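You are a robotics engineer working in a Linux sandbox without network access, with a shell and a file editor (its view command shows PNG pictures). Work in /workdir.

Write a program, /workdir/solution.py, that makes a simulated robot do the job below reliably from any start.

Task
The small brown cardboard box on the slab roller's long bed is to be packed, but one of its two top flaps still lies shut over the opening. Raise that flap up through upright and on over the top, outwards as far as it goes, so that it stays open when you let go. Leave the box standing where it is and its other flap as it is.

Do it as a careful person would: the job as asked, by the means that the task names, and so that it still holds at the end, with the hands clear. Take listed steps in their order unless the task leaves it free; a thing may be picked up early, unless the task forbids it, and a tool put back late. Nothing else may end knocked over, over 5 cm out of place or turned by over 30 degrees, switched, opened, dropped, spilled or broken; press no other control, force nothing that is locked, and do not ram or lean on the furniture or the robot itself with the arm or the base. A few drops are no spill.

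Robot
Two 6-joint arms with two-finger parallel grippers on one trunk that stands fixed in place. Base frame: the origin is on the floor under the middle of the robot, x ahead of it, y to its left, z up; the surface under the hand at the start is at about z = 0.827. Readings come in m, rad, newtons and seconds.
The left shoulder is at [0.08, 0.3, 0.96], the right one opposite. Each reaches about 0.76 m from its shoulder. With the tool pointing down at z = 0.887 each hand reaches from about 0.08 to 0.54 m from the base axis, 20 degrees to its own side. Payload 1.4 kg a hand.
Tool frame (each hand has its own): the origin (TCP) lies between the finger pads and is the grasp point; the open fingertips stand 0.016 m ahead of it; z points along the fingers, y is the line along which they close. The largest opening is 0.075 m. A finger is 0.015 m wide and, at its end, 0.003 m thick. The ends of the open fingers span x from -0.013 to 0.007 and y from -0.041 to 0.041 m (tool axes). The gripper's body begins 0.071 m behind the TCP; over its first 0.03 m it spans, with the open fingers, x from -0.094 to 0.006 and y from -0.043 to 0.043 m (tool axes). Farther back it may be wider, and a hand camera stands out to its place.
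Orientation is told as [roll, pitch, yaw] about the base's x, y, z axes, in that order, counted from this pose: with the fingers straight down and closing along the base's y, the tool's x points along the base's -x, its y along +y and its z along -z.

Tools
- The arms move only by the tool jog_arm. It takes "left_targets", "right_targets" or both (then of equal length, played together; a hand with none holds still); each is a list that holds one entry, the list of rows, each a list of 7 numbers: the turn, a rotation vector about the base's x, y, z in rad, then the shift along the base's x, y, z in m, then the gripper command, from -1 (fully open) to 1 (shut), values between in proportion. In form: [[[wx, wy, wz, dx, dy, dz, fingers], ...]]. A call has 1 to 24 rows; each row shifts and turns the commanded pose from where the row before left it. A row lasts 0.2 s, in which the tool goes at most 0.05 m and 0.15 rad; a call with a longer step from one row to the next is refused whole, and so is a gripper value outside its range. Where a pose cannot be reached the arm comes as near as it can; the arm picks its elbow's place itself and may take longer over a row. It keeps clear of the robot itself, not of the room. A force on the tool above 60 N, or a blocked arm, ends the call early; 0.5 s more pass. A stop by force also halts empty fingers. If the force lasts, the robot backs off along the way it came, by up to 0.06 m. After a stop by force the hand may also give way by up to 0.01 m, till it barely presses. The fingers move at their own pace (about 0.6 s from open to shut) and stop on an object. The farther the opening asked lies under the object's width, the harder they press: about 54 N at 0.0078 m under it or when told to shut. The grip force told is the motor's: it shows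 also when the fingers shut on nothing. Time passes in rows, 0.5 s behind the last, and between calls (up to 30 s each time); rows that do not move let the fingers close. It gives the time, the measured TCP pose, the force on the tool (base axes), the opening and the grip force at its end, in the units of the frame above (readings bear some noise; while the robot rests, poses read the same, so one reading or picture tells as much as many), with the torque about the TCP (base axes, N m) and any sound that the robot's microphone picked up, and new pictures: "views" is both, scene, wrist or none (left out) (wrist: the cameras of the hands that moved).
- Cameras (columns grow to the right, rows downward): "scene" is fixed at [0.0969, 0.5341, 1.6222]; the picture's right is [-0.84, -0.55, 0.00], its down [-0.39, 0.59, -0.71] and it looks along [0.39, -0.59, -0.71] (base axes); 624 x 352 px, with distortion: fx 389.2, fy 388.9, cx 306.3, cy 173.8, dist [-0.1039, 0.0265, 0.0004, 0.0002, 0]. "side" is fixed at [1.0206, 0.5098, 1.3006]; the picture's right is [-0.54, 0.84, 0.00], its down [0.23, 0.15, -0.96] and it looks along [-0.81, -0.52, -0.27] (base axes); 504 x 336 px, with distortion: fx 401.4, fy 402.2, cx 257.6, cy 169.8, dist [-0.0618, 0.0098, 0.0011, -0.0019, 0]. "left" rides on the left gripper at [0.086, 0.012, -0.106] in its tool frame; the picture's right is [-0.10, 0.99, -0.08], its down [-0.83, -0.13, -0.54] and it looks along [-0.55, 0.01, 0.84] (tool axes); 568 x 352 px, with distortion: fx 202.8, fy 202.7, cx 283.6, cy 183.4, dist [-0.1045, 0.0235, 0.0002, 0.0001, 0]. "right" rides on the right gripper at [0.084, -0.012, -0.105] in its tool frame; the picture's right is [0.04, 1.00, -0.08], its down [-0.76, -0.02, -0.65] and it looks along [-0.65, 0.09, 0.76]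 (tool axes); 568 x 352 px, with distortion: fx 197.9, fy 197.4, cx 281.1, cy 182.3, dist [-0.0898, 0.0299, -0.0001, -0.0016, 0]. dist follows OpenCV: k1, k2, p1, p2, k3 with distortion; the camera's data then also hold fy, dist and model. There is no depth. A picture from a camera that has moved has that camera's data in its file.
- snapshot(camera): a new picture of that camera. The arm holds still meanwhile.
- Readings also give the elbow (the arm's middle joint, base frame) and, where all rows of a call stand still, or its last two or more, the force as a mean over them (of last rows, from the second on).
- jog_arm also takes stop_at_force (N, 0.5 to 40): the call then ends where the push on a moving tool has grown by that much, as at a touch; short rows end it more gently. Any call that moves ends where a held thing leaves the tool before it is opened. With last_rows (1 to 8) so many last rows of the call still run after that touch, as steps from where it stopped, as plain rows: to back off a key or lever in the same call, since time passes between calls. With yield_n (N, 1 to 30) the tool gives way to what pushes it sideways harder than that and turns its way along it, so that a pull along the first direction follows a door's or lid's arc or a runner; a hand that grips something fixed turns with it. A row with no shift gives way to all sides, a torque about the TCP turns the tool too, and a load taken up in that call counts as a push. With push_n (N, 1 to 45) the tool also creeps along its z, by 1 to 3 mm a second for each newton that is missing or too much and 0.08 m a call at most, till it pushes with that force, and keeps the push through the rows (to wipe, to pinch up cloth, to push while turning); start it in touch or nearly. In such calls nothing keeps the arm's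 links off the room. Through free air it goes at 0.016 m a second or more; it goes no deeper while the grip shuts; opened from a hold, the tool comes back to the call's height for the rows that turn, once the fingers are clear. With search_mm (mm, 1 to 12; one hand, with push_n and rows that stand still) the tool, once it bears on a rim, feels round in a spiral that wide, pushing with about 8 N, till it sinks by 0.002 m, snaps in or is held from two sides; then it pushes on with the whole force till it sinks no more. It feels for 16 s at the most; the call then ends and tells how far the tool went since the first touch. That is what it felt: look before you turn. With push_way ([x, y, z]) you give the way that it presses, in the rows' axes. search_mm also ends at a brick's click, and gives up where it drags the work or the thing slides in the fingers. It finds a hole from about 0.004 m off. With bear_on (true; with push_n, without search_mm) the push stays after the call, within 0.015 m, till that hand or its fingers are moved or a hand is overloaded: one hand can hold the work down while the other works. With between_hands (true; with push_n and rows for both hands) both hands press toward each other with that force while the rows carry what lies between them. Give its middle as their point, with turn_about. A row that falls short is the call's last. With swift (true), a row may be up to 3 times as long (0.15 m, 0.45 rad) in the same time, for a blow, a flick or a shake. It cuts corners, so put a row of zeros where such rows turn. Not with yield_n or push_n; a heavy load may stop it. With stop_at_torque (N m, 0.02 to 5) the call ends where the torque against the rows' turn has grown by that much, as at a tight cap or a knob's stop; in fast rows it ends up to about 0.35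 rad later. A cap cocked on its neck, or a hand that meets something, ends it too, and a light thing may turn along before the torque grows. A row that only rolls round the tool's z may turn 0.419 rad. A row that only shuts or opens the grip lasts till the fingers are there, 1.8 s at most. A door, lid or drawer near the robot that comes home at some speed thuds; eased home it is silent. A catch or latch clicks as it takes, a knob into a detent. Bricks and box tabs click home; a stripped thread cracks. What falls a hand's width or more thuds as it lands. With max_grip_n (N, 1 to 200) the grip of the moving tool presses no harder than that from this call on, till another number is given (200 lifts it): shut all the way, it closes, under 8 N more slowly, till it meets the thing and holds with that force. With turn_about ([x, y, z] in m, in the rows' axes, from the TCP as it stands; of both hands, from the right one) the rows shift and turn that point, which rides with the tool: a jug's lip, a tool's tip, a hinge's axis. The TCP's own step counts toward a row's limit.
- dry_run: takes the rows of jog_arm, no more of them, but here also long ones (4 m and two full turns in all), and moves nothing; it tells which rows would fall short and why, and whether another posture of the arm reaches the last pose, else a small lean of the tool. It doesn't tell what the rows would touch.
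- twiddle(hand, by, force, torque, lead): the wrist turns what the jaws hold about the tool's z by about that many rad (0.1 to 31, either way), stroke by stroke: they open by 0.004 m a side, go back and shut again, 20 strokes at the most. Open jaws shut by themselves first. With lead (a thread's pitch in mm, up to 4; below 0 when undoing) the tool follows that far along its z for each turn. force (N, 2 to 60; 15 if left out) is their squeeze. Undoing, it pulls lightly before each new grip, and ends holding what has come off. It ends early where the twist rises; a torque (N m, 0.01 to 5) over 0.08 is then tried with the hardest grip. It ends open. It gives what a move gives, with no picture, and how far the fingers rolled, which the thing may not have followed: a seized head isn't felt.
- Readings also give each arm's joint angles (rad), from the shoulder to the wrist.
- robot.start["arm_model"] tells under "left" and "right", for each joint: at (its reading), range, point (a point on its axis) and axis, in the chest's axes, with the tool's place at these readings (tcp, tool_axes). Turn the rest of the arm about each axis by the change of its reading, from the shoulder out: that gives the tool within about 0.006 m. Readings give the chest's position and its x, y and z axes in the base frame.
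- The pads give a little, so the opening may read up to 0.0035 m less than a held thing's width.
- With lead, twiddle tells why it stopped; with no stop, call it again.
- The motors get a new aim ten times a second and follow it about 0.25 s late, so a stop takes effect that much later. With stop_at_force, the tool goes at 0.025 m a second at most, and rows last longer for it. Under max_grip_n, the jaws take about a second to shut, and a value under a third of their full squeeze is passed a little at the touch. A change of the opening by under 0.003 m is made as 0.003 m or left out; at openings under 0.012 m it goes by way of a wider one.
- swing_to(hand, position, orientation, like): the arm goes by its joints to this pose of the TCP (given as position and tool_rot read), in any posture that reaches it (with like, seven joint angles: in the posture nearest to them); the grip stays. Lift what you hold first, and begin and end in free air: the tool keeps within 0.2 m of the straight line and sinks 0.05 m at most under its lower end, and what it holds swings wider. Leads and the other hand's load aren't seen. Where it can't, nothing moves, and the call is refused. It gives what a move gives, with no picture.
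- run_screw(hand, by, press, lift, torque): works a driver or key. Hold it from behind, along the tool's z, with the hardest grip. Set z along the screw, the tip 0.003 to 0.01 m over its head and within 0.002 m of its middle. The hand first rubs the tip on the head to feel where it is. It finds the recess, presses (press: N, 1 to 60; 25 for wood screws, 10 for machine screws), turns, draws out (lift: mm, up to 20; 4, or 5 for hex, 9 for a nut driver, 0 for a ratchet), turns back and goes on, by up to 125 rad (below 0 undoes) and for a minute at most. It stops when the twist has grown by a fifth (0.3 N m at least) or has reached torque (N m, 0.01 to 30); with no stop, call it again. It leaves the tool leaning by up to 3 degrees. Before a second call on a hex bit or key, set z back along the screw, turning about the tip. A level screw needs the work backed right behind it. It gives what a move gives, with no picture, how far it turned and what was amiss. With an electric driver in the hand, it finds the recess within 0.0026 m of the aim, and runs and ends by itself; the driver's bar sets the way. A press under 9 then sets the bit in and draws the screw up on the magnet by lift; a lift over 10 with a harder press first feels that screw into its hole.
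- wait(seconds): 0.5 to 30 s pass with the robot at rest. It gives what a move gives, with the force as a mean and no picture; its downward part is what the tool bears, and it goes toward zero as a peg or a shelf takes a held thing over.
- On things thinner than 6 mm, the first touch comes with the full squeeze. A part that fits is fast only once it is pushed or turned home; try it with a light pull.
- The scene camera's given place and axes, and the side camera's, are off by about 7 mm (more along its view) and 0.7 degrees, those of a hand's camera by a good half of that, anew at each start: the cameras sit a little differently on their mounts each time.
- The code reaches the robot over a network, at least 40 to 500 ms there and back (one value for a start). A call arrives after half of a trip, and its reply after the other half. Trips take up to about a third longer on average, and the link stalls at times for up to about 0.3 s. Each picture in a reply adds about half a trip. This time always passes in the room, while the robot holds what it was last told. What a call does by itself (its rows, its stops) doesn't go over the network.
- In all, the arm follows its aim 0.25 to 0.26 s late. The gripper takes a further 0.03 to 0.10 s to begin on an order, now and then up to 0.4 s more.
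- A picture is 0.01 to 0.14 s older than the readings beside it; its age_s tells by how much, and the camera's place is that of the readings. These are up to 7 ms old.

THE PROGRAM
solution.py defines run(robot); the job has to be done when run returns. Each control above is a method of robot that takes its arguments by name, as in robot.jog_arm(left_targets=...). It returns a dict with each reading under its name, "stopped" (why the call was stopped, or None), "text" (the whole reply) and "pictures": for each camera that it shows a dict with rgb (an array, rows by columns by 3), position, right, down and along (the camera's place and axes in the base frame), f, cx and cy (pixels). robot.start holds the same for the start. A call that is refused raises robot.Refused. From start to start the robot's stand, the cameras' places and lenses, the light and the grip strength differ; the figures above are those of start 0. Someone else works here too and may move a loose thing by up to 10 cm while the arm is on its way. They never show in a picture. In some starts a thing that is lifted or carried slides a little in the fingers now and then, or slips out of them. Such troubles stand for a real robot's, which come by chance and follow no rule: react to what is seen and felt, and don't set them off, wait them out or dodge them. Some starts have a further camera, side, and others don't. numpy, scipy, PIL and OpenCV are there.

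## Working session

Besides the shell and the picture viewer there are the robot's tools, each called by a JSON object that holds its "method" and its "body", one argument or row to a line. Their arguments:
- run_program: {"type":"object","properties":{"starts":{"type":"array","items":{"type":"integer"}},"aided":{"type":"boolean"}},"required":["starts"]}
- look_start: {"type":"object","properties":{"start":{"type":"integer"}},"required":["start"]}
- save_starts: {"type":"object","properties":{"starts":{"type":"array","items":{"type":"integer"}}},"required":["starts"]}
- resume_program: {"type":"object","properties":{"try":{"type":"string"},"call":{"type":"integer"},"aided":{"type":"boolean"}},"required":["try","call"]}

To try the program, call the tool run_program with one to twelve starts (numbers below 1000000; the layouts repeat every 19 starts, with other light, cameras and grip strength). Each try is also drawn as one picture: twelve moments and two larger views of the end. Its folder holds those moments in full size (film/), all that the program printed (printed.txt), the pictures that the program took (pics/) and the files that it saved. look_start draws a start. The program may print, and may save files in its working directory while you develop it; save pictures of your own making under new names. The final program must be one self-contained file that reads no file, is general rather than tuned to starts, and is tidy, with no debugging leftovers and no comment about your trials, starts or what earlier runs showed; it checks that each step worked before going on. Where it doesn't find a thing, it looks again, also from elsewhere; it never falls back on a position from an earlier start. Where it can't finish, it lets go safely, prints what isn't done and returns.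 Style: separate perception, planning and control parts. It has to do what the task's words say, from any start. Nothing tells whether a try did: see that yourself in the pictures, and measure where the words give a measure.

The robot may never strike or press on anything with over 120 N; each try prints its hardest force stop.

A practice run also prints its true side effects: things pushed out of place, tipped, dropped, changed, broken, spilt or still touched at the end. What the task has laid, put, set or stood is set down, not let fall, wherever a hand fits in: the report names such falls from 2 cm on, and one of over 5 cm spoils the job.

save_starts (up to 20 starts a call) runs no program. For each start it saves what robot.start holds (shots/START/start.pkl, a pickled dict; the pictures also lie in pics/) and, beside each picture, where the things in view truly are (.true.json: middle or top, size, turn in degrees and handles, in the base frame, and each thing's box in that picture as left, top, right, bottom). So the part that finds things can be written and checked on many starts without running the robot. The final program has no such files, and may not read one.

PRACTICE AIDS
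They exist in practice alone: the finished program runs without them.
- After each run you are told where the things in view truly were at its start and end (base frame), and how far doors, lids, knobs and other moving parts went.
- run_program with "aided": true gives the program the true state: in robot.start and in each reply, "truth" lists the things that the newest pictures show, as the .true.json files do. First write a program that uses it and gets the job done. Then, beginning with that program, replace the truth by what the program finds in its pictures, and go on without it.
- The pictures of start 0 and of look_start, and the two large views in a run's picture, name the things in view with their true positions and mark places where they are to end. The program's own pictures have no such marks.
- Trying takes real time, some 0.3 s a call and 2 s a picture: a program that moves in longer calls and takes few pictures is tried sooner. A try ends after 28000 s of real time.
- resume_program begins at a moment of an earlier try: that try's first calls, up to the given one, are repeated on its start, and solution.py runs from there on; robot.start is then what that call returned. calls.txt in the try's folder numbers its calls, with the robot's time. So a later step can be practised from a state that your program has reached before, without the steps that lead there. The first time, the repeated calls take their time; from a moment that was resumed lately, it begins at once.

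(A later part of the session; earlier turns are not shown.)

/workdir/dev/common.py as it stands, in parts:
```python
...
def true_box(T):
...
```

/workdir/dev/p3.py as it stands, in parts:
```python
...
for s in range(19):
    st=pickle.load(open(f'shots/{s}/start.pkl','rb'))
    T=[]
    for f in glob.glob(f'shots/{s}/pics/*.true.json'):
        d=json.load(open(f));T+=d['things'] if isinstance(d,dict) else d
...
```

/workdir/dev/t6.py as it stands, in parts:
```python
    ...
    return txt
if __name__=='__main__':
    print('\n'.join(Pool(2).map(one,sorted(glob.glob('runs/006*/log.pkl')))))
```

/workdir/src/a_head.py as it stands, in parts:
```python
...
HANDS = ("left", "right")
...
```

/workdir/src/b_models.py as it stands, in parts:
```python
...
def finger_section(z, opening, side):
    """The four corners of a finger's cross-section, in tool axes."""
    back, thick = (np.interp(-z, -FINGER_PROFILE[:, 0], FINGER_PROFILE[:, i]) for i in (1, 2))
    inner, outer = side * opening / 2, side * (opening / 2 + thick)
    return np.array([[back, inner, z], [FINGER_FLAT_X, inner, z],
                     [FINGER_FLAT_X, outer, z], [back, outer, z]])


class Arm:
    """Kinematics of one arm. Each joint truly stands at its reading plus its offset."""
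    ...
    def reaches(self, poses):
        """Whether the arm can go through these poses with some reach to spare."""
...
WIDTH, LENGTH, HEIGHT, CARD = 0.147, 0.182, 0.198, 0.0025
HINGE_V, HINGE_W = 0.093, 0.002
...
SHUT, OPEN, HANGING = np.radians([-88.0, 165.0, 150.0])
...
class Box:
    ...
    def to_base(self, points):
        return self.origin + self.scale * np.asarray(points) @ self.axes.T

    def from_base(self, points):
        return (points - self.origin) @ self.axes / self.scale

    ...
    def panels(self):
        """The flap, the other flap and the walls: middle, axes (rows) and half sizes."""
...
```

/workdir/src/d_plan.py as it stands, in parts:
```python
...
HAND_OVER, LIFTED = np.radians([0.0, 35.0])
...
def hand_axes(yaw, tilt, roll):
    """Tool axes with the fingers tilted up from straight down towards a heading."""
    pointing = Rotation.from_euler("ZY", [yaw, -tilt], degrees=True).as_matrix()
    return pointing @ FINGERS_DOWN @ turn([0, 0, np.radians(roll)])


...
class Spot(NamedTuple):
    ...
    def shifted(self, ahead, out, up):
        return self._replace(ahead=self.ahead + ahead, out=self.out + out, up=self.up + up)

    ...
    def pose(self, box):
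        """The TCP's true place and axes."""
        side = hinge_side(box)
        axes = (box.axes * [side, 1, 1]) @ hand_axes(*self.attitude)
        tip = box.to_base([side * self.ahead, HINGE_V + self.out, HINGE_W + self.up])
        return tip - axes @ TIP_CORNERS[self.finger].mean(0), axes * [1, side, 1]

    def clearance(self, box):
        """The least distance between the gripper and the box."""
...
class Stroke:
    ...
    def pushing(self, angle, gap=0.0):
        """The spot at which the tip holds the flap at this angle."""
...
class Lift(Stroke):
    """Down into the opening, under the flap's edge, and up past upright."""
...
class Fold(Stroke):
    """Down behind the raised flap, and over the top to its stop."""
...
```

View /workdir/m.png

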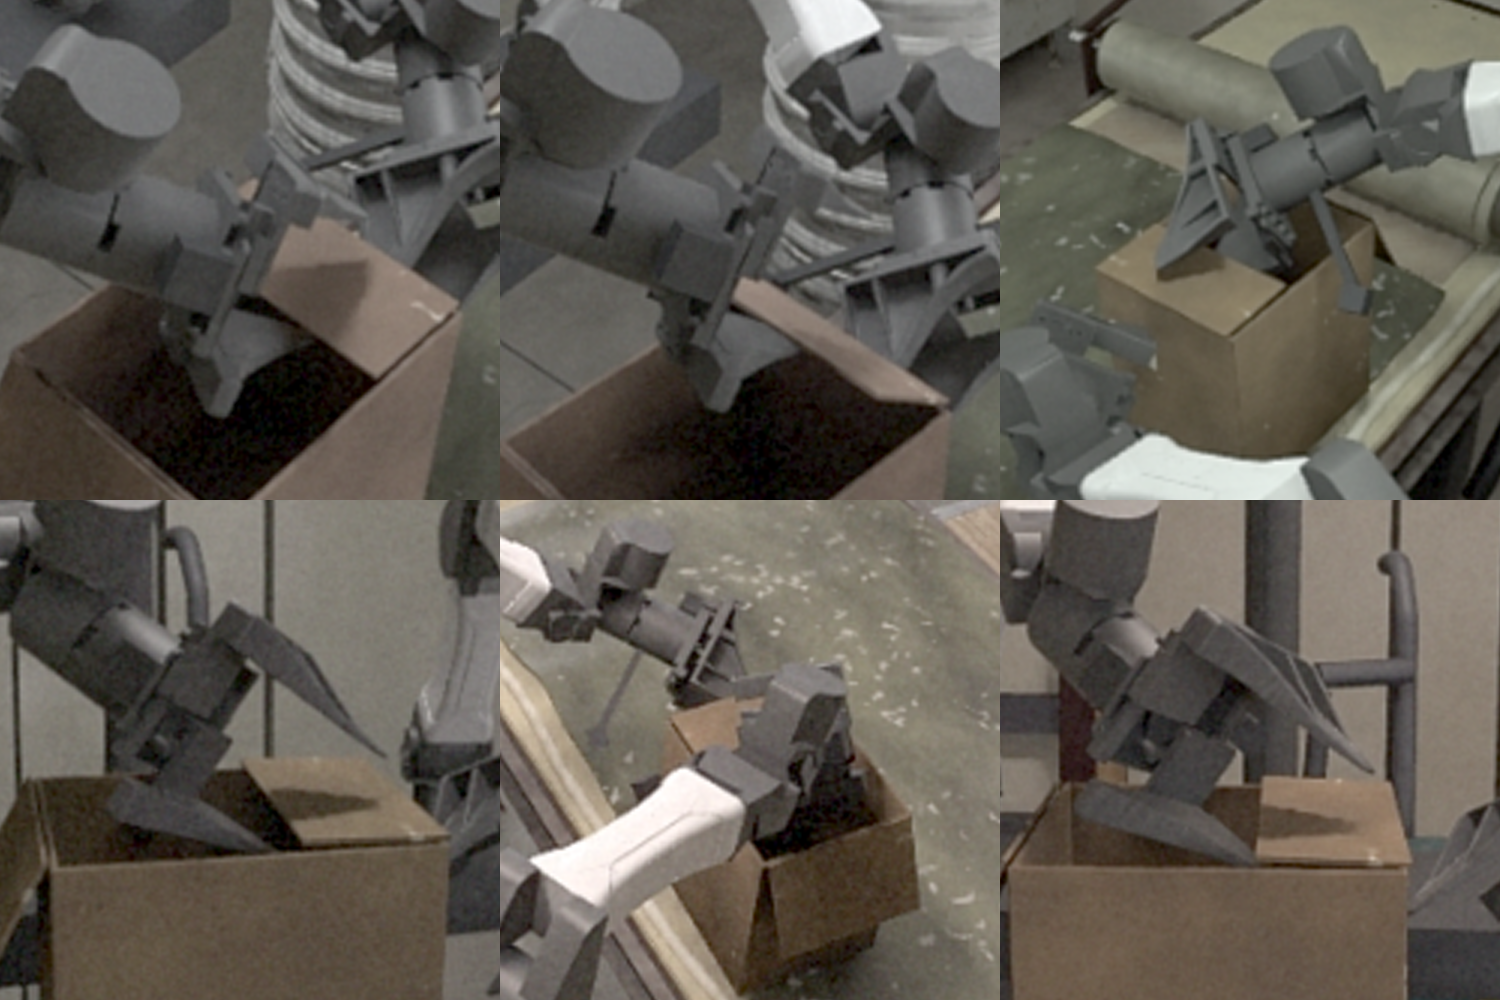

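```bash
cd /workdir; cat > dev/p5.py <<'E'
from common import *
from scipy.spatial import cKDTree
def cloud(op,cy):
    rings=[finger_section(z,op,s) for z in np.arange(0.016,-0.065,-0.003) for s in(1,-1)]
    for x0,x1,y,yc,lv in((-0.094,0.006,0.043,0,np.arange(-0.066,-0.102,-0.008)),(0.078,0.104,0.013,cy,(-0.102,-0.115,-0.128))):
        rings+=[np.array([[x0,yc+y,z],[x1,yc+y,z],[x1,yc-y,z],[x0,yc-y,z]]) for z in lv]
    P=[np.linspace(a,b,int(np.linalg.norm(b-a)/0.006)+1,endpoint=False) for r in rings for a,b in zip(r,np.roll(r,1,0))]
    P+=[[(-0.044+0.03*np.cos(a),0.03*np.sin(a),z)] for z in np.arange(-0.1,-0.24,-0.012) for a in np.arange(0,6.28,0.4)]
    P+=[np.linspace((-0.015,0,-0.135),(0.091,cy,-0.115),14)+d for d in 0.005*np.array([[0,1,0],[0,-1,0],[0,0,1],[0,0,-1]])]
    return np.vstack(P)
D=[]
for s in range(19):
    st=pickle.load(open(f'shots/{s}/start.pkl','rb'));T=[]
    for f in glob.glob(f'shots/{s}/pics/*.true.json'):
        d=json.load(open(f));T+=d['things'] if isinstance(d,dict) else d
    D.append((true_box(T),{h:Arm(st,h) for h in HANDS},st))
box=Box(np.array([0,-HINGE_V,0])*0.96,np.eye(3),0.96)
def dist(X,panels):
    X=box.from_base(X);return box.scale*np.linalg.norm([np.maximum(abs((X-m)@a.T)-h,0) for m,a,h in panels],axis=2).min(0)
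flaps=[replace(box,flap=a).panels()[0] for a in np.radians([-88,-75,-60,-40,-20,0,20,40])]
walls=box.panels()[1:]
PR=cloud(0.075,-0.009)
def lifter(k,full):
    spots=[k.pushing(k.start,0.012)]+[k.pushing(a) for a in k.angles]+(k.way_in if full else [])
    return cKDTree(np.vstack([p+PR@R.T for p,R in (s.pose(box) for s in spots)]))
def place(P,att,v,prot=0.012):
    R=hand_axes(*att);X=P@R.T;tips=P[:,2]>0.0155
    f=max((1,-1),key=lambda f:X[tips&(P[:,1]*f>=0),0].mean());t=X[tips&(P[:,1]*f>=0)]
    U=-WIDTH/2*box.scale;p=np.array([U+prot-t[:,0].min(),0,0]);X=X+p
    m=abs(X[:,0]-U-0.001)<0.003;p[2]=-X[m,2].min();p[1]=v-X[(X[:,0]>U-0.003),1].max()
    return p,R,f
if __name__=='__main__':
    K=[Lift('right',SHUT,LIFTED,f,l,0.028) for f,l in(((0.015,60,58,72),(0,45,75,60)),((0.015,52,65,56),(0,45,75,60)),((0.015,45,65,64),(0,45,75,60)))]
    trees=[lifter(k,f) for f in(0,1) for k in K];res=[]
    for op in(0.075,0.04,0.0):
      P=cloud(op,0.007)
      for att in itertools.product((10,-5,-20,-35,-50,-65),(55,70,80,90,100),(-115,-90,-70,-45,0,45,70,90,115)):
        p,R,f=place(P,att,-0.0675-0.012);X=p+P@R.T
        cf=dist(X,flaps).min()
        rest=(P[:,2]<-0.04)|((P[:,1]*f<0)&(op>0));cw=dist(X[rest],walls).min()
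        if min(cf,cw)<0.008: continue
        c=[t.query(X)[0].min() for t in trees]
        res.append((np.mean(c[:3]),op,att,f,cf,cw,c,p,R))
    res.sort(key=lambda r:-r[0])
    for _,op,att,f,cf,cw,c,p,R in res[:32]:
        n=sum(a['left'].reaches([(b.to_base(box.from_base(p)),b.axes@R)]) for b,a,_ in D)
        print(op,att,f,'flap %.0f wall %.0f'%(cf*1e3,cw*1e3),(np.array(c)*1e3).round(),'reach',n)
E
export OMP_NUM_THREADS=1 OPENBLAS_NUM_THREADS=1; time python dev/p5.py
```

```text
0.0 (-50, 90, 90) 1 flap 13 wall 9 [17.  2.  2. 11.  1.  2.] reach 19
0.04 (-50, 100, 90) -1 flap 17 wall 12 [15.  3.  1.  7.  1.  1.] reach 19
0.0 (10, 100, 115) -1 flap 14 wall 29 [ 6.  1. 11.  1.  1.  1.] reach 0
0.0 (-35, 100, 115) -1 flap 13 wall 18 [15.  1.  2.  8.  1.  1.] reach 0
0.0 (-20, 100, 90) -1 flap 13 wall 32 [15.  1.  1.  2.  1.  1.] reach 19
0.0 (-5, 100, 90) -1 flap 13 wall 39 [13.  2.  2.  3.  1.  1.] reach 19
0.0 (10, 100, 90) -1 flap 12 wall 30 [10.  1.  5.  1.  1.  2.] reach 18
0.0 (-5, 100, -90) 1 flap 14 wall 36 [12.  0.  2.  3.  0.  1.] reach 19
0.0 (10, 100, -115) 1 flap 14 wall 37 [11.  1.  2.  1.  1.  1.] reach 17
0.075 (-50, 100, 90) -1 flap 20 wall 27 [13.  1.  1.  2.  0.  1.] reach 19
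0.0 (-35, 100, 90) -1 flap 13 wall 21 [10.  1.  2.  1.  1.  1.] reach 19
0.0 (10, 100, -90) 1 flap 13 wall 37 [10.  1.  1.  2.  1.  1.] reach 18
0.0 (10, 90, 115) 1 flap 14 wall 35 [3. 1. 9. 2. 1. 2.] reach 19
0.0 (-50, 100, 115) -1 flap 21 wall 13 [7. 4. 1. 5. 2. 1.] reach 1
0.0 (-20, 100, -115) 1 flap 12 wall 20 [10.  1.  1.  3.  1.  1.] reach 4
0.0 (-50, 90, 115) -1 flap 26 wall 16 [8. 1. 2. 3. 0. 1.] reach 0
0.04 (-50, 90, 90) 1 flap 17 wall 25 [9. 2. 0. 1. 2. 0.] reach 19
0.0 (-20, 100, -90) 1 flap 13 wall 19 [9. 1. 1. 1. 1. 1.] reach 19
0.0 (-5, 100, -115) 1 flap 14 wall 33 [9. 0. 1. 1. 0. 1.] reach 19
0.0 (-50, 80, 90) 1 flap 16 wall 21 [7. 2. 1. 3. 1. 1.] reach 19
0.0 (10, 100, 70) -1 flap 13 wall 33 [6. 1. 3. 0. 1. 1.] reach 19
0.0 (-5, 100, 70) -1 flap 13 wall 39 [8. 0. 1. 1. 0. 1.] reach 19
0.0 (-35, 90, 115) -1 flap 12 wall 21 [7. 1. 2. 1. 1. 2.] reach 0
0.0 (-20, 90, 90) 1 flap 13 wall 36 [6. 1. 1. 1. 1. 1.] reach 19
0.0 (-20, 90, -115) -1 flap 14 wall 24 [5. 1. 1. 2. 1. 1.] reach 0
0.0 (-35, 90, 90) 1 flap 14 wall 25 [5. 1. 1. 1. 1. 1.] reach 19
0.0 (-50, 55, 70) 1 flap 22 wall 30 [4. 2. 1. 1. 0. 1.] reach 6
0.04 (-50, 80, 90) 1 flap 23 wall 27 [5. 1. 1. 2. 1. 1.] reach 19
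0.04 (-50, 70, 70) 1 flap 25 wall 24 [4. 2. 1. 2. 1. 1.] reach 16
0.0 (-20, 100, 115) -1 flap 13 wall 31 [4. 1. 2. 4. 1. 0.] reach 0
0.075 (10, 70, 90) 1 flap 12 wall 10 [2. 1. 3. 2. 1. 1.] reach 18
0.0 (10, 100, 45) -1 flap 12 wall 38 [4. 0. 2. 1. 0. 1.] reach 19
real	0m14.093s
user	0m12.593s
sys	0m0.321s
```

```bash
cd /workdir; cat > dev/p6.py <<'E'
from p5 import *
K=[Lift('right',SHUT,LIFTED,f,l,0.028) for f,l in(((0.015,60,58,72),(0,45,75,75)),((0.015,52,65,64),(0,45,75,75)),((0.015,45,65,64),(0,45,75,75)))]
trees=[lifter(k,f) for f in(0,1) for k in K];res=[]
for op in(0.075,0.0):
  P=cloud(op,0.007)
  for att in itertools.product((10,-5,-20,-35,-50),(60,70,80,90,100),(-115,-90,-60,0,45,60,75,90,115)):
   for v in(-0.115,-0.125,-0.135,-0.145):
    p,R,f=place(P,att,v);X=p+P@R.T
    cf=min(dist(X,flaps).min(),dist(X,walls[:1]).min())
    rest=(P[:,2]<-0.04)|((P[:,1]*f<0)&(op>0));cw=dist(X[rest],walls).min()
    if min(cf,cw)<0.010: continue
    c=[t.query(X[::2],distance_upper_bound=0.06)[0].min() for t in trees]
    res.append((np.mean(np.minimum(c,0.05)),op,att,v,f,cf,cw,c,p,R))
res.sort(key=lambda r:-r[0])
for _,op,att,v,f,cf,cw,c,p,R in res[:22]+[r for r in res if r[1]>0][:8]:
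    n=sum(a['left'].reaches([(b.to_base(box.from_base(p)),b.axes@R)]) for b,a,_ in D)
    print(op,att,v,f,'flap %.0f wall %.0f'%(cf*1e3,cw*1e3),(np.array(c)*1e3).round(),'reach',n)
E
export OMP_NUM_THREADS=1 OPENBLAS_NUM_THREADS=1; time python dev/p6.py
```

```text
0.0 (10, 100, 60) -0.145 -1 flap 12 wall 37 [39. 23. 29. 11.  2.  6.] reach 18
0.0 (10, 100, 45) -0.145 -1 flap 17 wall 38 [35. 24. 29.  9.  2.  4.] reach 18
0.075 (10, 70, 90) -0.135 1 flap 13 wall 10 [28. 27. 27.  5.  2.  7.] reach 9
0.0 (10, 100, 90) -0.135 -1 flap 13 wall 33 [35. 18. 21. 13.  5.  3.] reach 14
0.0 (10, 90, 90) -0.135 1 flap 14 wall 38 [36. 20. 24.  4.  6.  5.] reach 18
0.0 (10, 90, 60) -0.145 -1 flap 12 wall 40 [32. 26. 23.  2.  2.  7.] reach 16
0.0 (10, 100, 75) -0.135 -1 flap 13 wall 35 [36. 19. 22.  8.  2.  2.] reach 18
0.0 (10, 90, 75) -0.135 -1 flap 13 wall 38 [30. 21. 25.  4.  3.  3.] reach 18
0.0 (10, 80, 90) -0.135 1 flap 14 wall 39 [31. 23. 22.  3.  2.  5.] reach 12
0.0 (-5, 100, 115) -0.145 -1 flap 11 wall 40 [33. 20. 14. 14.  2.  2.] reach 0
0.075 (-50, 90, 75) -0.145 1 flap 11 wall 10 [33. 19. 23.  6.  1.  1.] reach 12
0.0 (-50, 100, 115) -0.145 -1 flap 27 wall 27 [32. 22. 19.  7.  3.  1.] reach 0
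0.0 (10, 90, 115) -0.135 1 flap 15 wall 38 [31. 13. 18. 15.  5.  2.] reach 18
0.0 (10, 100, 60) -0.135 -1 flap 17 wall 37 [30. 19. 23.  4.  2.  1.] reach 18
0.0 (10, 80, 75) -0.135 1 flap 13 wall 39 [24. 23. 25.  3.  1.  4.] reach 10
0.075 (10, 60, 90) -0.135 1 flap 13 wall 22 [26. 23. 20.  5.  2.  2.] reach 3
0.0 (10, 100, 90) -0.125 -1 flap 20 wall 32 [33. 16. 15.  8.  3.  3.] reach 14
0.075 (-5, 70, 75) -0.145 1 flap 10 wall 14 [20. 25. 23.  5.  2.  2.] reach 17
0.0 (-5, 90, 90) -0.145 1 flap 10 wall 43 [28. 24. 13.  3.  2.  7.] reach 19
0.0 (-5, 100, 90) -0.135 -1 flap 19 wall 39 [27. 19. 23.  2.  2.  3.] reach 19
0.075 (10, 60, 75) -0.135 1 flap 16 wall 15 [21. 22. 24.  3.  2.  3.] reach 0
0.075 (-35, 60, -115) -0.145 -1 flap 14 wall 10 [22. 19. 22.  5.  3.  2.] reach 0
0.075 (10, 70, 90) -0.135 1 flap 13 wall 10 [28. 27. 27.  5.  2.  7.] reach 9
0.075 (-50, 90, 75) -0.145 1 flap 11 wall 10 [33. 19. 23.  6.  1.  1.] reach 12
0.075 (10, 60, 90) -0.135 1 flap 13 wall 22 [26. 23. 20.  5.  2.  2.] reach 3
0.075 (-5, 70, 75) -0.145 1 flap 10 wall 14 [20. 25. 23.  5.  2.  2.] reach 17
0.075 (10, 60, 75) -0.135 1 flap 16 wall 15 [21. 22. 24.  3.  2.  3.] reach 0
0.075 (-35, 60, -115) -0.145 -1 flap 14 wall 10 [22. 19. 22.  5.  3.  2.] reach 0
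0.075 (10, 70, 90) -0.125 1 flap 21 wall 10 [20. 22. 22.  4.  2.  2.] reach 10
0.075 (-5, 70, 60) -0.145 1 flap 13 wall 16 [19. 22. 21.  3.  2.  4.] reach 15
real	0m14.586s
user	0m12.247s
sys	0m0.631s
```

```bash
cd /workdir; cat > dev/p7.py <<'E'
from p5 import *
for th in (-60,-50,-40,-25):
  b=replace(box,flap=np.radians(th));print('flap',th)
  for tilt in (50,60,70,80):
    o=[]
    for yaw in (-5,5,15,25):
        R=[]
        for roll,u,lead in itertools.product((15,30,45,60),(-0.025,-0.01,0.005),(0.013,0.018)):
            k=Fold('left',b.flap,OPEN,(u,yaw,tilt,roll),(u,yaw,tilt,roll),lead);s=k.pushing(b.flap,lead);R.append((round(s.clearance(b)*1e3),roll,u,lead,s))
        c,roll,u,lead,s=max(R,key=lambda r:r[0])
        n=sum(a['left'].reaches([s.pose(bb),s.shifted(0,-0.03,0.03).pose(bb)]) for bb,a,_ in D)
        o.append('%3d:%2d(r%d u%3.0f l%.0f) n%2d'%(yaw,c,roll,u*1e3,lead*1e3,n))
    print('  ',tilt,' | '.join(o))
E
export OMP_NUM_THREADS=1 OPENBLAS_NUM_THREADS=1; time python dev/p7.py
```

```text
flap -60
   50  -5: 0(r15 u-25 l13) n 2 |   5: 0(r15 u-25 l13) n 0 |  15: 2(r15 u-25 l18) n 0 |  25: 5(r30 u-25 l18) n 0
   60  -5: 0(r15 u-25 l13) n11 |   5: 0(r15 u-25 l13) n 8 |  15: 6(r30 u-25 l18) n 0 |  25:10(r45 u-25 l18) n 0
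   70  -5: 2(r60 u-25 l18) n17 |   5: 6(r45 u-25 l18) n11 |  15: 9(r30 u-10 l18) n 7 |  25:13(r45 u  5 l18) n 0
   80  -5: 4(r60 u-25 l13) n19 |   5: 5(r60 u-25 l13) n19 |  15: 5(r15 u  5 l18) n18 |  25: 8(r15 u  5 l18) n 8
flap -50
   50  -5: 0(r15 u-25 l13) n 1 |   5: 2(r15 u-25 l18) n 0 |  15: 5(r15 u-25 l18) n 0 |  25: 9(r30 u-25 l18) n 0
   60  -5: 0(r15 u-25 l13) n 9 |   5: 4(r15 u-25 l18) n 7 |  15:10(r30 u-25 l18) n 0 |  25:13(r45 u-25 l18) n 0
   70  -5: 3(r45 u-25 l18) n17 |   5: 8(r30 u-25 l18) n14 |  15:13(r45 u-25 l18) n 5 |  25:17(r60 u-25 l18) n 0
   80  -5: 9(r60 u-25 l18) n19 |   5:10(r30 u-25 l18) n19 |  15:12(r45 u-25 l13) n14 |  25:14(r15 u-10 l18) n 9
flap -40
   50  -5: 0(r15 u-25 l13) n 1 |   5: 6(r15 u-25 l18) n 0 |  15:10(r15 u-25 l18) n 0 |  25:13(r30 u-25 l18) n 0
   60  -5: 1(r15 u-25 l18) n 9 |   5: 8(r15 u-25 l18) n 6 |  15:13(r30 u-25 l18) n 0 |  25:16(r45 u-25 l18) n 0
   70  -5: 5(r45 u-25 l18) n16 |   5:11(r15 u-25 l18) n17 |  15:16(r45 u-25 l18) n 4 |  25:17(r30 u-25 l18) n 0
   80  -5: 9(r45 u-25 l18) n19 |   5:15(r30 u-25 l18) n19 |  15:17(r30 u-25 l18) n16 |  25:17(r15 u-25 l18) n10
flap -25
   50  -5: 4(r15 u-25 l18) n 0 |   5:11(r15 u-25 l18) n 0 |  15:15(r15 u-25 l18) n 0 |  25:17(r30 u-25 l18) n 0
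   60  -5: 6(r15 u-25 l18) n 8 |   5:13(r15 u-25 l18) n 6 |  15:17(r30 u-25 l18) n 0 |  25:17(r15 u-25 l18) n 0
   70  -5: 8(r30 u-25 l18) n18 |   5:15(r15 u-25 l18) n15 |  15:17(r15 u-25 l18) n 8 |  25:17(r15 u-25 l18) n 0
   80  -5:11(r30 u-25 l18) n19 |   5:17(r30 u-25 l18) n19 |  15:17(r15 u-25 l18) n19 |  25:17(r15 u-25 l18) n10
real	0m12.651s
user	0m11.837s
sys	0m0.111s
```

```bash
cd /workdir && ls . dev runs && cat src/a_head.py src/b_models.py
```

```text
.:
dev
m.png
m_scene.png
m_side.png
pics
runs
shots
solution.py
src
start0

dev:
common.py
crop.py
e1.py
e2.py
e3.py
geo.py
geo2.py
kin.py
lib.py
mk.sh
mont.py
p1.py
p2.py
p3.py
p4.py
p5.py
p6.py
p7.py
prof.py
show.py
sum2.py
summ.py
sv.py
t1.py
t2.py
t3.py
t4.py
t4b.py
t5.py
t6.py
tile.py
wrap.py

runs:
002_start2
003_start2
004_start2
006_start0
006_start1
006_start10
006_start11
006_start13
006_start15
006_start26
006_start3
006_start4
006_start6
007_start0
007_start11
007_start2
007_start6
008_start1
008_start11
008_start13
008_start6
009_start2000
009_start2001
009_start2002
009_start2003
009_start2004
009_start2005
009_start2007
009_start2009
009_start2010
009_start2011
009_start2016
009_start2017
"""Open the shut top flap of a cardboard box and fold it right over to the outside.

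Perception fits an edge model of the box to all pictures and, with it, finds how far each
hand truly is from its readings. Planning turns the fitted box into fingertip paths that the
arms can reach. Control hooks one finger of the right hand under the flap and swings it past
upright; the left hand then folds it down to its stop. Every step is checked in new pictures.
"""
from dataclasses import dataclass, replace
import functools
import itertools
from typing import NamedTuple

import cv2
import numpy as np
from scipy.linalg import block_diag
from scipy.spatial.transform import Rotation

HANDS = ("left", "right")


class Unfinished(Exception):
    """The job can't be carried on."""


# ---------------------------------------------------------------------------------------------
# Models of the robot and the box
# ---------------------------------------------------------------------------------------------

FINGERS_DOWN = np.diag([-1.0, 1.0, -1.0])
FULL_OPENING = 0.075
# A finger from its tip backwards: z, least x and thickness, in tool axes.
FINGER_PROFILE = np.array([[0.016, -0.010, 0.003], [-0.004, -0.020, 0.006],
                           [-0.024, -0.033, 0.014], [-0.044, -0.050, 0.022],
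                           [-0.060, -0.075, 0.024], [-0.064, -0.094, 0.024]])
FINGER_FLAT_X = 0.007
LEAST_ELBOW_BEND = 0.12
SPARE_ANGLES = np.array([0.1, 0.1, 0.35, 0.12, 0.1, 0.1])


def turn(vector):
    return cv2.Rodrigues(np.asarray(vector, float))[0]


def turn_between(start, end):
    return Rotation.from_matrix(end @ start.T).as_rotvec()


def unit(vectors):
    return vectors / np.maximum(np.linalg.norm(vectors, axis=-1, keepdims=True), 1e-12)


def tool_pose(reading, hand):
    """The TCP's place and axes as the motors tell them."""
    axes = Rotation.from_euler("xyz", reading[hand + "_tool_rot"]).as_matrix() @ FINGERS_DOWN
    return np.array(reading[hand + "_position"], float), axes


def finger_section(z, opening, side):
    """The four corners of a finger's cross-section, in tool axes."""
    back, thick = (np.interp(-z, -FINGER_PROFILE[:, 0], FINGER_PROFILE[:, i]) for i in (1, 2))
    inner, outer = side * opening / 2, side * (opening / 2 + thick)
    return np.array([[back, inner, z], [FINGER_FLAT_X, inner, z],
                     [FINGER_FLAT_X, outer, z], [back, outer, z]])


class Arm:
    """Kinematics of one arm. Each joint truly stands at its reading plus its offset."""

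    def __init__(self, start, hand):
        model, chest = start["arm_model"][hand], np.array(start["chest position"])
        self.hand = hand
        self.offsets = np.zeros(6)
        self.used = np.linalg.norm(model["axis"], axis=1) > 0.5
        self.home = np.array(model["at"])[self.used]
        self.limits = np.array(model["range"])[self.used]
        self.points = np.array(model["point"])[self.used] + chest
        self.ways = unit(np.array(model["axis"])[self.used])
        self.tcp = np.array(model["tcp"]) + chest
        self.tool_axes = Rotation.from_matrix(np.array(model["tool_axes"]).T).as_matrix()
        upper_arm, forearm = unit(np.diff(self.points[1:4], axis=0))
        self.limits[2, 0] = self.home[2] - np.arccos(upper_arm @ forearm) + LEAST_ELBOW_BEND

    def joints(self, reading):
        return np.array(reading[self.hand + "_joint angles"])[self.used]

    def forward(self, joints):
        """The TCP's place and axes, and each joint's place and axis."""
        rotation, shift, points, ways = np.eye(3), np.zeros(3), [], []
        for point, way, angle in zip(self.points, self.ways, joints - self.home):
            points.append(rotation @ point + shift)
            ways.append(rotation @ way)
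            rotation = rotation @ turn(way * angle)
            shift = points[-1] - rotation @ point
        return (rotation @ self.tcp + shift, rotation @ self.tool_axes,
                np.array(points), np.array(ways))

    def jacobian(self, joints):
        """The TCP's turn and shift for a turn of each joint."""
        tcp, _, points, ways = self.forward(joints)
        return np.vstack([ways.T, np.cross(ways, tcp - points).T])

    def true_pose(self, joints):
        tcp, axes = self.forward(joints)[:2]
        error = self.jacobian(joints) @ self.offsets
        return tcp + error[3:], turn(error[:3]) @ axes

    def inverse(self, place, axes, joints, margin=0.02):
        """Joint readings near the given ones at which the tool truly has the pose, or None."""
        weights = np.repeat([0.2, 1.0], 3)
        for _ in range(30):
            tcp, tool_axes = self.true_pose(joints)
            miss = weights * np.r_[turn_between(tool_axes, axes), place - tcp]
            if np.linalg.norm(miss) < 3e-4:
                return joints
            slope = weights[:, None] * self.jacobian(joints)
            step = slope.T @ np.linalg.solve(slope @ slope.T + 1e-4 * np.eye(6), miss)
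            joints = np.clip(joints + step * min(1, 0.3 / np.abs(step).max()),
                             self.limits[:, 0] + margin, self.limits[:, 1] - margin)
        return None

    def reaches(self, poses):
        """Whether the arm can go through these poses with some reach to spare."""
        joints = self.home
        for place, axes in poses:
            joints = self.inverse(place, axes, joints, SPARE_ANGLES)
            if joints is None:
                return False
        return True


# The box at scale 1. Its frame lies in the middle of the rim: u runs along the hinges,
# v towards the hinge of the flap to be opened, w up.
WIDTH, LENGTH, HEIGHT, CARD = 0.147, 0.182, 0.198, 0.0025
HINGE_V, HINGE_W = 0.093, 0.002
FLAP_DEPTH, OTHER_DEPTH, FLAP_WIDTH = 0.0703, 0.089, 0.1395
BED_Z = 0.833
# Flap angles count from upright, positive outwards.
SHUT, OPEN, HANGING = np.radians([-88.0, 165.0, 150.0])


@dataclass(frozen=True)
class Box:
    origin: np.ndarray
    axes: np.ndarray
    scale: float = 1.0
    flap: float = SHUT
    other: float = HANGING

    def to_base(self, points):
        return self.origin + self.scale * np.asarray(points) @ self.axes.T

    def from_base(self, points):
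        return (points - self.origin) @ self.axes / self.scale

    def nudged(self, step):
        return Box(self.origin + step[:3], turn(step[3:6]) @ self.axes, self.scale + step[6],
                   self.flap + step[7], self.other + step[8])

    def step_to(self, box):
        return np.r_[box.origin - self.origin, turn_between(self.axes, box.axes),
                     box.scale - self.scale, box.flap - self.flap, box.other - self.other]

    def panels(self):
        """The flap, the other flap and the walls: middle, axes (rows) and half sizes."""
        panels = []
        for side, angle, depth in ((1, self.flap, FLAP_DEPTH), (-1, self.other, OTHER_DEPTH)):
            v, w = side * np.sin(angle), np.cos(angle)
            axes = np.array([[1, 0, 0], [0, v, w], [0, -w, v]])
            middle = np.array([0, side * HINGE_V, HINGE_W]) + axes[1] * depth / 2
            panels.append((middle, axes, np.array([FLAP_WIDTH, depth, CARD]) / 2))
        for side in (1, -1):
            panels.append((np.array([side * (WIDTH - CARD), 0, -HEIGHT]) / 2, np.eye(3),
                           np.array([CARD, LENGTH, HEIGHT]) / 2))
            panels.append((np.array([0, side * (LENGTH - CARD), -HEIGHT]) / 2, np.eye(3),
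                           np.array([WIDTH, CARD, HEIGHT]) / 2))
        return panels
```

```bash
cd /workdir && cat src/d_plan.py src/e_ctrl.py
```

```text
# ---------------------------------------------------------------------------------------------
# Planning
# ---------------------------------------------------------------------------------------------
# Both hands stay open and touch the box with one fingertip each.

TIP_CORNERS = {side: finger_section(FINGER_PROFILE[0, 0], FULL_OPENING, side) for side in (1, -1)}
AMPLE_CLEARANCE, LEAST_CLEARANCE = 0.016, 0.004
BRACE_GAP = 0.001
HAND_OVER, LIFTED = np.radians([0.0, 35.0])
SWEEP_STEP = np.radians(13.0)
OVERTRAVEL = np.radians(4.0)
# The tip's distance from the hinge at each flap angle. It slides outwards on the way up and
# inwards on the way down, so that its drag steadies the box instead of tipping it.
SWEEP_ANGLES = np.radians([-90.0, -55.0, 0.0, 90.0, 165.0])
SWEEP_RADII = np.array([0.053, 0.051, 0.057, 0.053, 0.053])


def hand_axes(yaw, tilt, roll):
    """Tool axes with the fingers tilted up from straight down towards a heading."""
    pointing = Rotation.from_euler("ZY", [yaw, -tilt], degrees=True).as_matrix()
    return pointing @ FINGERS_DOWN @ turn([0, 0, np.radians(roll)])


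# Poses above and before the bed from which the hands' cameras overlook it.
LOOKOUTS = [{hand: (np.array(pose[:3]), hand_axes(*pose[3:])) for hand, pose in zip(HANDS, poses)}
            for poses in ([(0.33, 0.18, 1.22, -30, 47, 0), (0.32, -0.17, 1.22, 48, 53, 50)],
                          [(0.38, 0.22, 1.23, -10, 67, 47), (0.34, -0.14, 1.23, 23, 48, 19)],
                          [(0.26, 0.30, 1.28, -10, 73, 51), (0.25, -0.25, 1.21, 15, 48, 0)])]


def way_up(place, axes):
    """From the start pose: back from the bed first, then up."""
    return [(np.array([0.29, place[1], place[2] + 0.02]), axes),
            (np.array([0.28, place[1], 1.0]), hand_axes(0, 5, 0)),
            (np.array([0.28, place[1], 1.12]), hand_axes(0, 32, 0))]


def sample_gripper():
    """Points on the open fingers, the gripper's body and its camera, in tool axes."""
    rings = [finger_section(z, FULL_OPENING, side)
             for z in np.arange(0.016, -0.065, -0.004) for side in (1, -1)]
    for x0, x1, y, levels in ((-0.094, 0.006, 0.043, np.arange(-0.066, -0.11, -0.008)),
                              (-0.076, -0.012, 0.03, np.arange(-0.11, -0.22, -0.015)),
                              (0.0, 0.11, 0.025, (-0.1, -0.115, -0.13))):
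        rings += [np.array([[x0, y, z], [x1, y, z], [x1, -y, z], [x0, -y, z]]) for z in levels]
    return np.vstack([np.linspace(a, b, int(np.linalg.norm(b - a) / 0.012) + 1, endpoint=False)
                      for ring in rings for a, b in zip(ring, np.roll(ring, 1, axis=0))])


GRIPPER_POINTS = sample_gripper()


def hinge_side(box):
    """1 if the flap opens to the robot's left, -1 if to its right."""
    return 1 if box.axes[1, 1] > 0 else -1


class Spot(NamedTuple):
    """A fingertip's place, counted from the middle of the hinge, and the hand's yaw, tilt and
    roll in degrees. All of it is mirrored for a flap that opens to the right."""
    ahead: float
    out: float
    up: float
    attitude: tuple
    finger: int = -1

    def shifted(self, ahead, out, up):
        return self._replace(ahead=self.ahead + ahead, out=self.out + out, up=self.up + up)

    def short_of(self, way, gap):
        """Drawn back until the tip's foremost corner, going that way, has the gap left to go."""
        corners = TIP_CORNERS[self.finger] @ hand_axes(*self.attitude).T @ way
        return self.shifted(*np.multiply(way, corners.mean() - corners.max() - gap))

    def pose(self, box):
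        """The TCP's true place and axes."""
        side = hinge_side(box)
        axes = (box.axes * [side, 1, 1]) @ hand_axes(*self.attitude)
        tip = box.to_base([side * self.ahead, HINGE_V + self.out, HINGE_W + self.up])
        return tip - axes @ TIP_CORNERS[self.finger].mean(0), axes * [1, side, 1]

    def clearance(self, box):
        """The least distance between the gripper and the box."""
        place, tool_axes = self.pose(box)
        points = box.from_base(place + GRIPPER_POINTS @ tool_axes.T)
        gaps = [np.maximum(np.abs((points - middle) @ axes.T) - half, 0)
                for middle, axes, half in box.panels()]
        return box.scale * np.linalg.norm(gaps, axis=2).min()


@dataclass(frozen=True)
class Brace:
    """A fingertip held just before a wall, so that the light box can't tip or slide."""
    hand: str
    stand_off: Spot
    way_in: list
    hold: Spot

    @property
    def spots(self):
        return [self.stand_off, *self.way_in, self.hold]


def outer_braces(hand):
    """Against the outside of the wall that bears the flap."""
    for attitude in itertools.product((-45, -30), (75, 85), (-60,)):
        hold = Spot(0.02, LENGTH / 2 - HINGE_V, -0.035, attitude).short_of([0, -1, 0], BRACE_GAP)
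        yield Brace(hand, hold.shifted(-0.14, 0.12, 0.13), [hold.shifted(-0.03, 0.04, 0.005)], hold)


def inner_braces(hand):
    """Astride the opposite wall, against its inside."""
    for tilt, ahead in itertools.product((55, 62, 70), (0.02, -0.01)):
        hold = Spot(ahead, CARD - LENGTH / 2 - HINGE_V, -0.022, (-4, tilt, 0), finger=1)
        hold = hold.short_of([0, -1, 0], BRACE_GAP)
        yield Brace(hand, hold.shifted(-0.13, 0.02, 0.11),
                    [hold.shifted(-0.02, 0.02, 0.05), hold.shifted(0, 0.02, 0)], hold)


@dataclass(frozen=True)
class Stroke:
    """One hand's swing of the flap. `first` and `last` hold the tip's place along the hinge and
    the hand's attitude at the angles `start` and `end`. The tip comes in `lead` behind the flap."""
    hand: str
    start: float
    end: float
    first: tuple
    last: tuple
    lead: float

    @property
    def angles(self):
        return np.linspace(self.start, self.end, int((self.end - self.start) / SWEEP_STEP) + 2)[1:]

    @property
    def spots(self):
        return [self.stand_off, *self.way_in, *map(self.pushing, self.angles),
                *self.way_out(self.end)]

    def pushing(self, angle, gap=0.0):
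        """The spot at which the tip holds the flap at this angle."""
        ahead, *attitude = (np.interp(angle, [self.start, self.end], pair)
                            for pair in zip(self.first, self.last))
        radius = np.interp(angle, SWEEP_ANGLES, SWEEP_RADII)
        on_flap = Spot(ahead, radius * np.sin(angle), radius * np.cos(angle), tuple(attitude))
        return on_flap.short_of([0, np.cos(angle), -np.sin(angle)], gap + CARD / 2)


class Lift(Stroke):
    """Down into the opening, under the flap's edge, and up past upright."""

    @property
    def stand_off(self):
        return Spot(-0.09, -FLAP_DEPTH - 0.09, 0.11, self.first[1:])

    @property
    def way_in(self):
        under = self.pushing(self.start, self.lead)
        down = under._replace(out=-FLAP_DEPTH).shifted(-0.01, -0.016, 0.008)
        return [down._replace(up=max(down.up, 0.02)).shifted(-0.004, -0.014, 0), down, under]

    def way_out(self, angle):
        return [self.pushing(angle)._replace(out=-FLAP_DEPTH).shifted(-0.01, -0.02, 0)]


class Fold(Stroke):
    """Down behind the raised flap, and over the top to its stop."""

    @property
    def stand_off(self):
        return Spot(-0.14, 0.04, 0.10, self.first[1:])

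    @property
    def way_in(self):
        return self.way_out(self.start)[::-1]

    def way_out(self, angle):
        behind = self.pushing(angle, self.lead)
        above = behind._replace(up=max(FLAP_DEPTH * np.cos(angle), 0)).shifted(-0.03, 0, 0.03)
        return [behind, above]


def lifts(hand, flap):
    for lead, ahead, *attitude in itertools.product((0.028, 0.022, 0.016), (0.015, 0.03, 0.0),
                                                    (52, 45, 60, 35), (58, 65, 72), (64, 56, 72)):
        for last in ((0, *attitude), (0, 45, 75, 60), (-0.01, 40, 88, 60)):
            yield Lift(hand, flap, LIFTED, (ahead, *attitude), last, lead)


def folds(hand, flap):
    for tilt, ahead, yaw in itertools.product((55, 65, 75, 85), (0.0, -0.02), (-35, -20, -10, 0)):
        yield Fold(hand, flap, OPEN + OVERTRAVEL, (ahead, yaw, tilt, 0), (ahead, -35, tilt, 0), 0.02)


def choose(plans, box, arms):
    """The stroke or brace with the most room on its way in, of those that the arm can follow."""
    @functools.cache
    def room(spot):
        return round(min(spot.clearance(box), AMPLE_CLEARANCE), 3)

    rated = [(min(map(room, plan.way_in)), plan) for plan in plans]
    for gap, plan in sorted(rated, key=lambda pair: -pair[0]):
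        if gap >= LEAST_CLEARANCE and arms[plan.hand].reaches(s.pose(box) for s in plan.spots):
            return plan
    raise Unfinished("the box is out of reach")


def plan_swing(box, arms):
    """The next stroke for the flap as it stands, and the other hand's brace."""
    near_hand, far_hand = HANDS[::hinge_side(box)]
    if box.flap < HAND_OVER:
        choices = lifts(far_hand, box.flap), outer_braces(near_hand)
    else:
        choices = folds(near_hand, box.flap), inner_braces(far_hand)
    return [choose(plans, box, arms) for plans in choices]


# ---------------------------------------------------------------------------------------------
# Control
# ---------------------------------------------------------------------------------------------

FINGERS_OPEN, FINGERS_NARROW = -1.0, 0.8
MOST_ROWS = 24
ROW_SHIFT, ROW_TURN = 0.03, 0.12
GENTLE_ROW_SHIFT, GENTLE_FORCE = 0.005, 22.0
ATTEMPTS = 8
FULLY_OPEN = OPEN - np.radians(3.5)
FLAP_LOST = np.radians(25.0)            # the flap lags the fingertip by this much
BOX_MOVED = 0.02


class Blocked(Exception):
    """A move ended short of its goal."""


class Driver:
    """Moves the arms from posture to posture and takes the pictures."""

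    def __init__(self, robot):
        self.robot, self.reading = robot, robot.start
        self.arms = {hand: Arm(robot.start, hand) for hand in HANDS}
        self.cameras = list(robot.start["pictures"])
        self.fingers = FINGERS_OPEN

    def views(self):
        pictures = {name: self.robot.snapshot(camera=name)["pictures"][name]
                    for name in self.cameras}
        return [View(name, picture, self.reading) for name, picture in pictures.items()]

    def posture(self, hand):
        return self.arms[hand].joints(self.reading)

    def set_fingers(self, command):
        self.fingers = command
        self.send({hand: np.zeros((2, 6)) for hand in HANDS})

    def rows(self, hand, goal, count):
        """Turns and shifts that lead the arm's joints evenly to the goal."""
        poses = [self.arms[hand].forward(joints)
                 for joints in np.linspace(self.posture(hand), goal, count + 1)]
        return np.array([np.r_[turn_between(a[1], b[1]), b[0] - a[0]]
                         for a, b in zip(poses, poses[1:])])

    def send(self, rows, **options):
        targets = {hand + "_targets": [[[*row, self.fingers] for row in hand_rows.tolist()]]
                   for hand, hand_rows in rows.items()}
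        self.reading = self.robot.jog_arm(**targets, **options)
        if self.reading["stopped"]:
            raise Blocked(self.reading["stopped"])

    def move(self, goals, gentle=False, tolerance=0.012):
        """Bring the arms to these postures, and make up for what the soft joints fall short."""
        options = {"stop_at_force": GENTLE_FORCE} if gentle else {}
        longest = np.array([ROW_TURN, GENTLE_ROW_SHIFT if gentle else ROW_SHIFT])
        for _ in range(3):
            tenths = np.array([self.rows(hand, goal, 10) for hand, goal in goals.items()])
            count = int(10 * (np.linalg.norm(tenths.reshape(-1, 2, 3), axis=2) / longest).max()) + 1
            rows = {hand: self.rows(hand, goal, count) for hand, goal in goals.items()}
            for first in range(0, count, MOST_ROWS):
                self.send({hand: rows[hand][first:first + MOST_ROWS] for hand in rows}, **options)
            miss = max(np.linalg.norm(self.rows(hand, goal, 1)[0, 3:])
                       for hand, goal in goals.items())
            if miss < tolerance:
                break
        if miss > 0.025:
            raise Blocked("an arm did not get to its goal")


class Job:
    def __init__(self, robot):
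        self.driver = Driver(robot)
        self.arms = self.driver.arms
        self.tracker = Tracker(self.arms, self.driver.cameras)
        self.lookouts = [{hand: self.posture_for(hand, pose) for hand, pose in poses.items()}
                         for poses in LOOKOUTS]

    @property
    def box(self):
        return self.tracker.box

    def posture_for(self, hand, pose):
        posture = self.arms[hand].inverse(*pose, self.driver.posture(hand))
        if posture is None:
            raise Blocked("a pose is out of the %s arm's reach" % hand)
        return posture

    def look(self, flap=None, touched=False):
        """Update the box and the arms' offsets from new pictures; tells whether it was seen."""
        seen = self.tracker.look(self.driver.views(), flap, touched)
        for hand, arm in self.arms.items():
            arm.offsets = self.tracker.joint_offsets(hand)
        return seen

    def raise_hands(self):
        self.driver.set_fingers(FINGERS_NARROW)
        for poses in zip(*(way_up(*tool_pose(self.driver.reading, hand)) for hand in HANDS)):
            self.driver.move({hand: self.posture_for(hand, pose)
                              for hand, pose in zip(HANDS, poses)})
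        self.driver.set_fingers(FINGERS_OPEN)

    def survey(self, touched=False):
        for postures in self.lookouts:
            self.driver.move(postures)
            if self.look(touched=touched):
                return
        raise Unfinished("the box can't be seen")

    def tip_to(self, hand, spot, gentle):
        posture = self.posture_for(hand, spot.pose(self.box))
        self.driver.move({hand: posture}, gentle, tolerance=0.003)

    def check_box(self, flap=None, touched=True):
        """Look, and give the stroke up unless the box and the flap are where they should be."""
        before = self.box
        if not self.look(flap, touched):
            raise Blocked("lost sight of the box")
        if np.linalg.norm(self.box.origin - before.origin) > BOX_MOVED:
            raise Blocked("the box has moved")
        if flap is not None and self.box.flap < flap - FLAP_LOST:
            raise Blocked("the flap did not follow the finger")

    def come_in(self, hand, spots, way_back):
        """Go from spot to spot with a look after each, and note the way back."""
        for number, spot in enumerate(spots):
            way_back.insert(0, self.driver.posture(hand))
            self.tip_to(hand, spot, gentle=number > 0)
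            self.check_box(touched=number > 0)

    def sweep(self, stroke, way_back):
        """Push the flap round its hinge, and keep the way back up to date."""
        hand, box = stroke.hand, self.box
        for number, angle in enumerate(stroke.angles, 1):
            posture = self.posture_for(hand, stroke.pushing(angle).pose(box))
            self.driver.move({hand: posture}, gentle=True, tolerance=0.003)
            way_back[:-1] = [self.posture_for(hand, s.pose(box)) for s in stroke.way_out(angle)]
            if number % 3 == 0:
                self.check_box(flap=angle)

    def swing(self, stroke, brace):
        ways_back = {stroke.hand: [], brace.hand: []}
        try:
            self.driver.move({plan.hand: self.posture_for(plan.hand, plan.stand_off.pose(self.box))
                              for plan in (stroke, brace)})
            self.check_box(touched=False)
            self.come_in(brace.hand, [*brace.way_in, brace.hold], ways_back[brace.hand])
            self.come_in(stroke.hand, stroke.way_in, ways_back[stroke.hand])
            self.sweep(stroke, ways_back[stroke.hand])
        except Blocked as trouble:
            print("Backing off:", trouble)
        for hand, postures in ways_back.items():
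            for posture in postures:
                self.driver.move({hand: posture})

    def open_flap(self):
        self.raise_hands()
        self.survey()
        for _ in range(ATTEMPTS):
            self.swing(*plan_swing(self.box, self.arms))
            self.survey(touched=True)
            if self.box.flap >= FULLY_OPEN:
                return
        raise Unfinished("the flap stays short of its stop")


def run(robot):
    try:
        Job(robot).open_flap()
        print("The flap is folded out to its stop and stays there.")
    except (Unfinished, Blocked, robot.Refused) as trouble:
        print("The flap is not fully open:", trouble)
```

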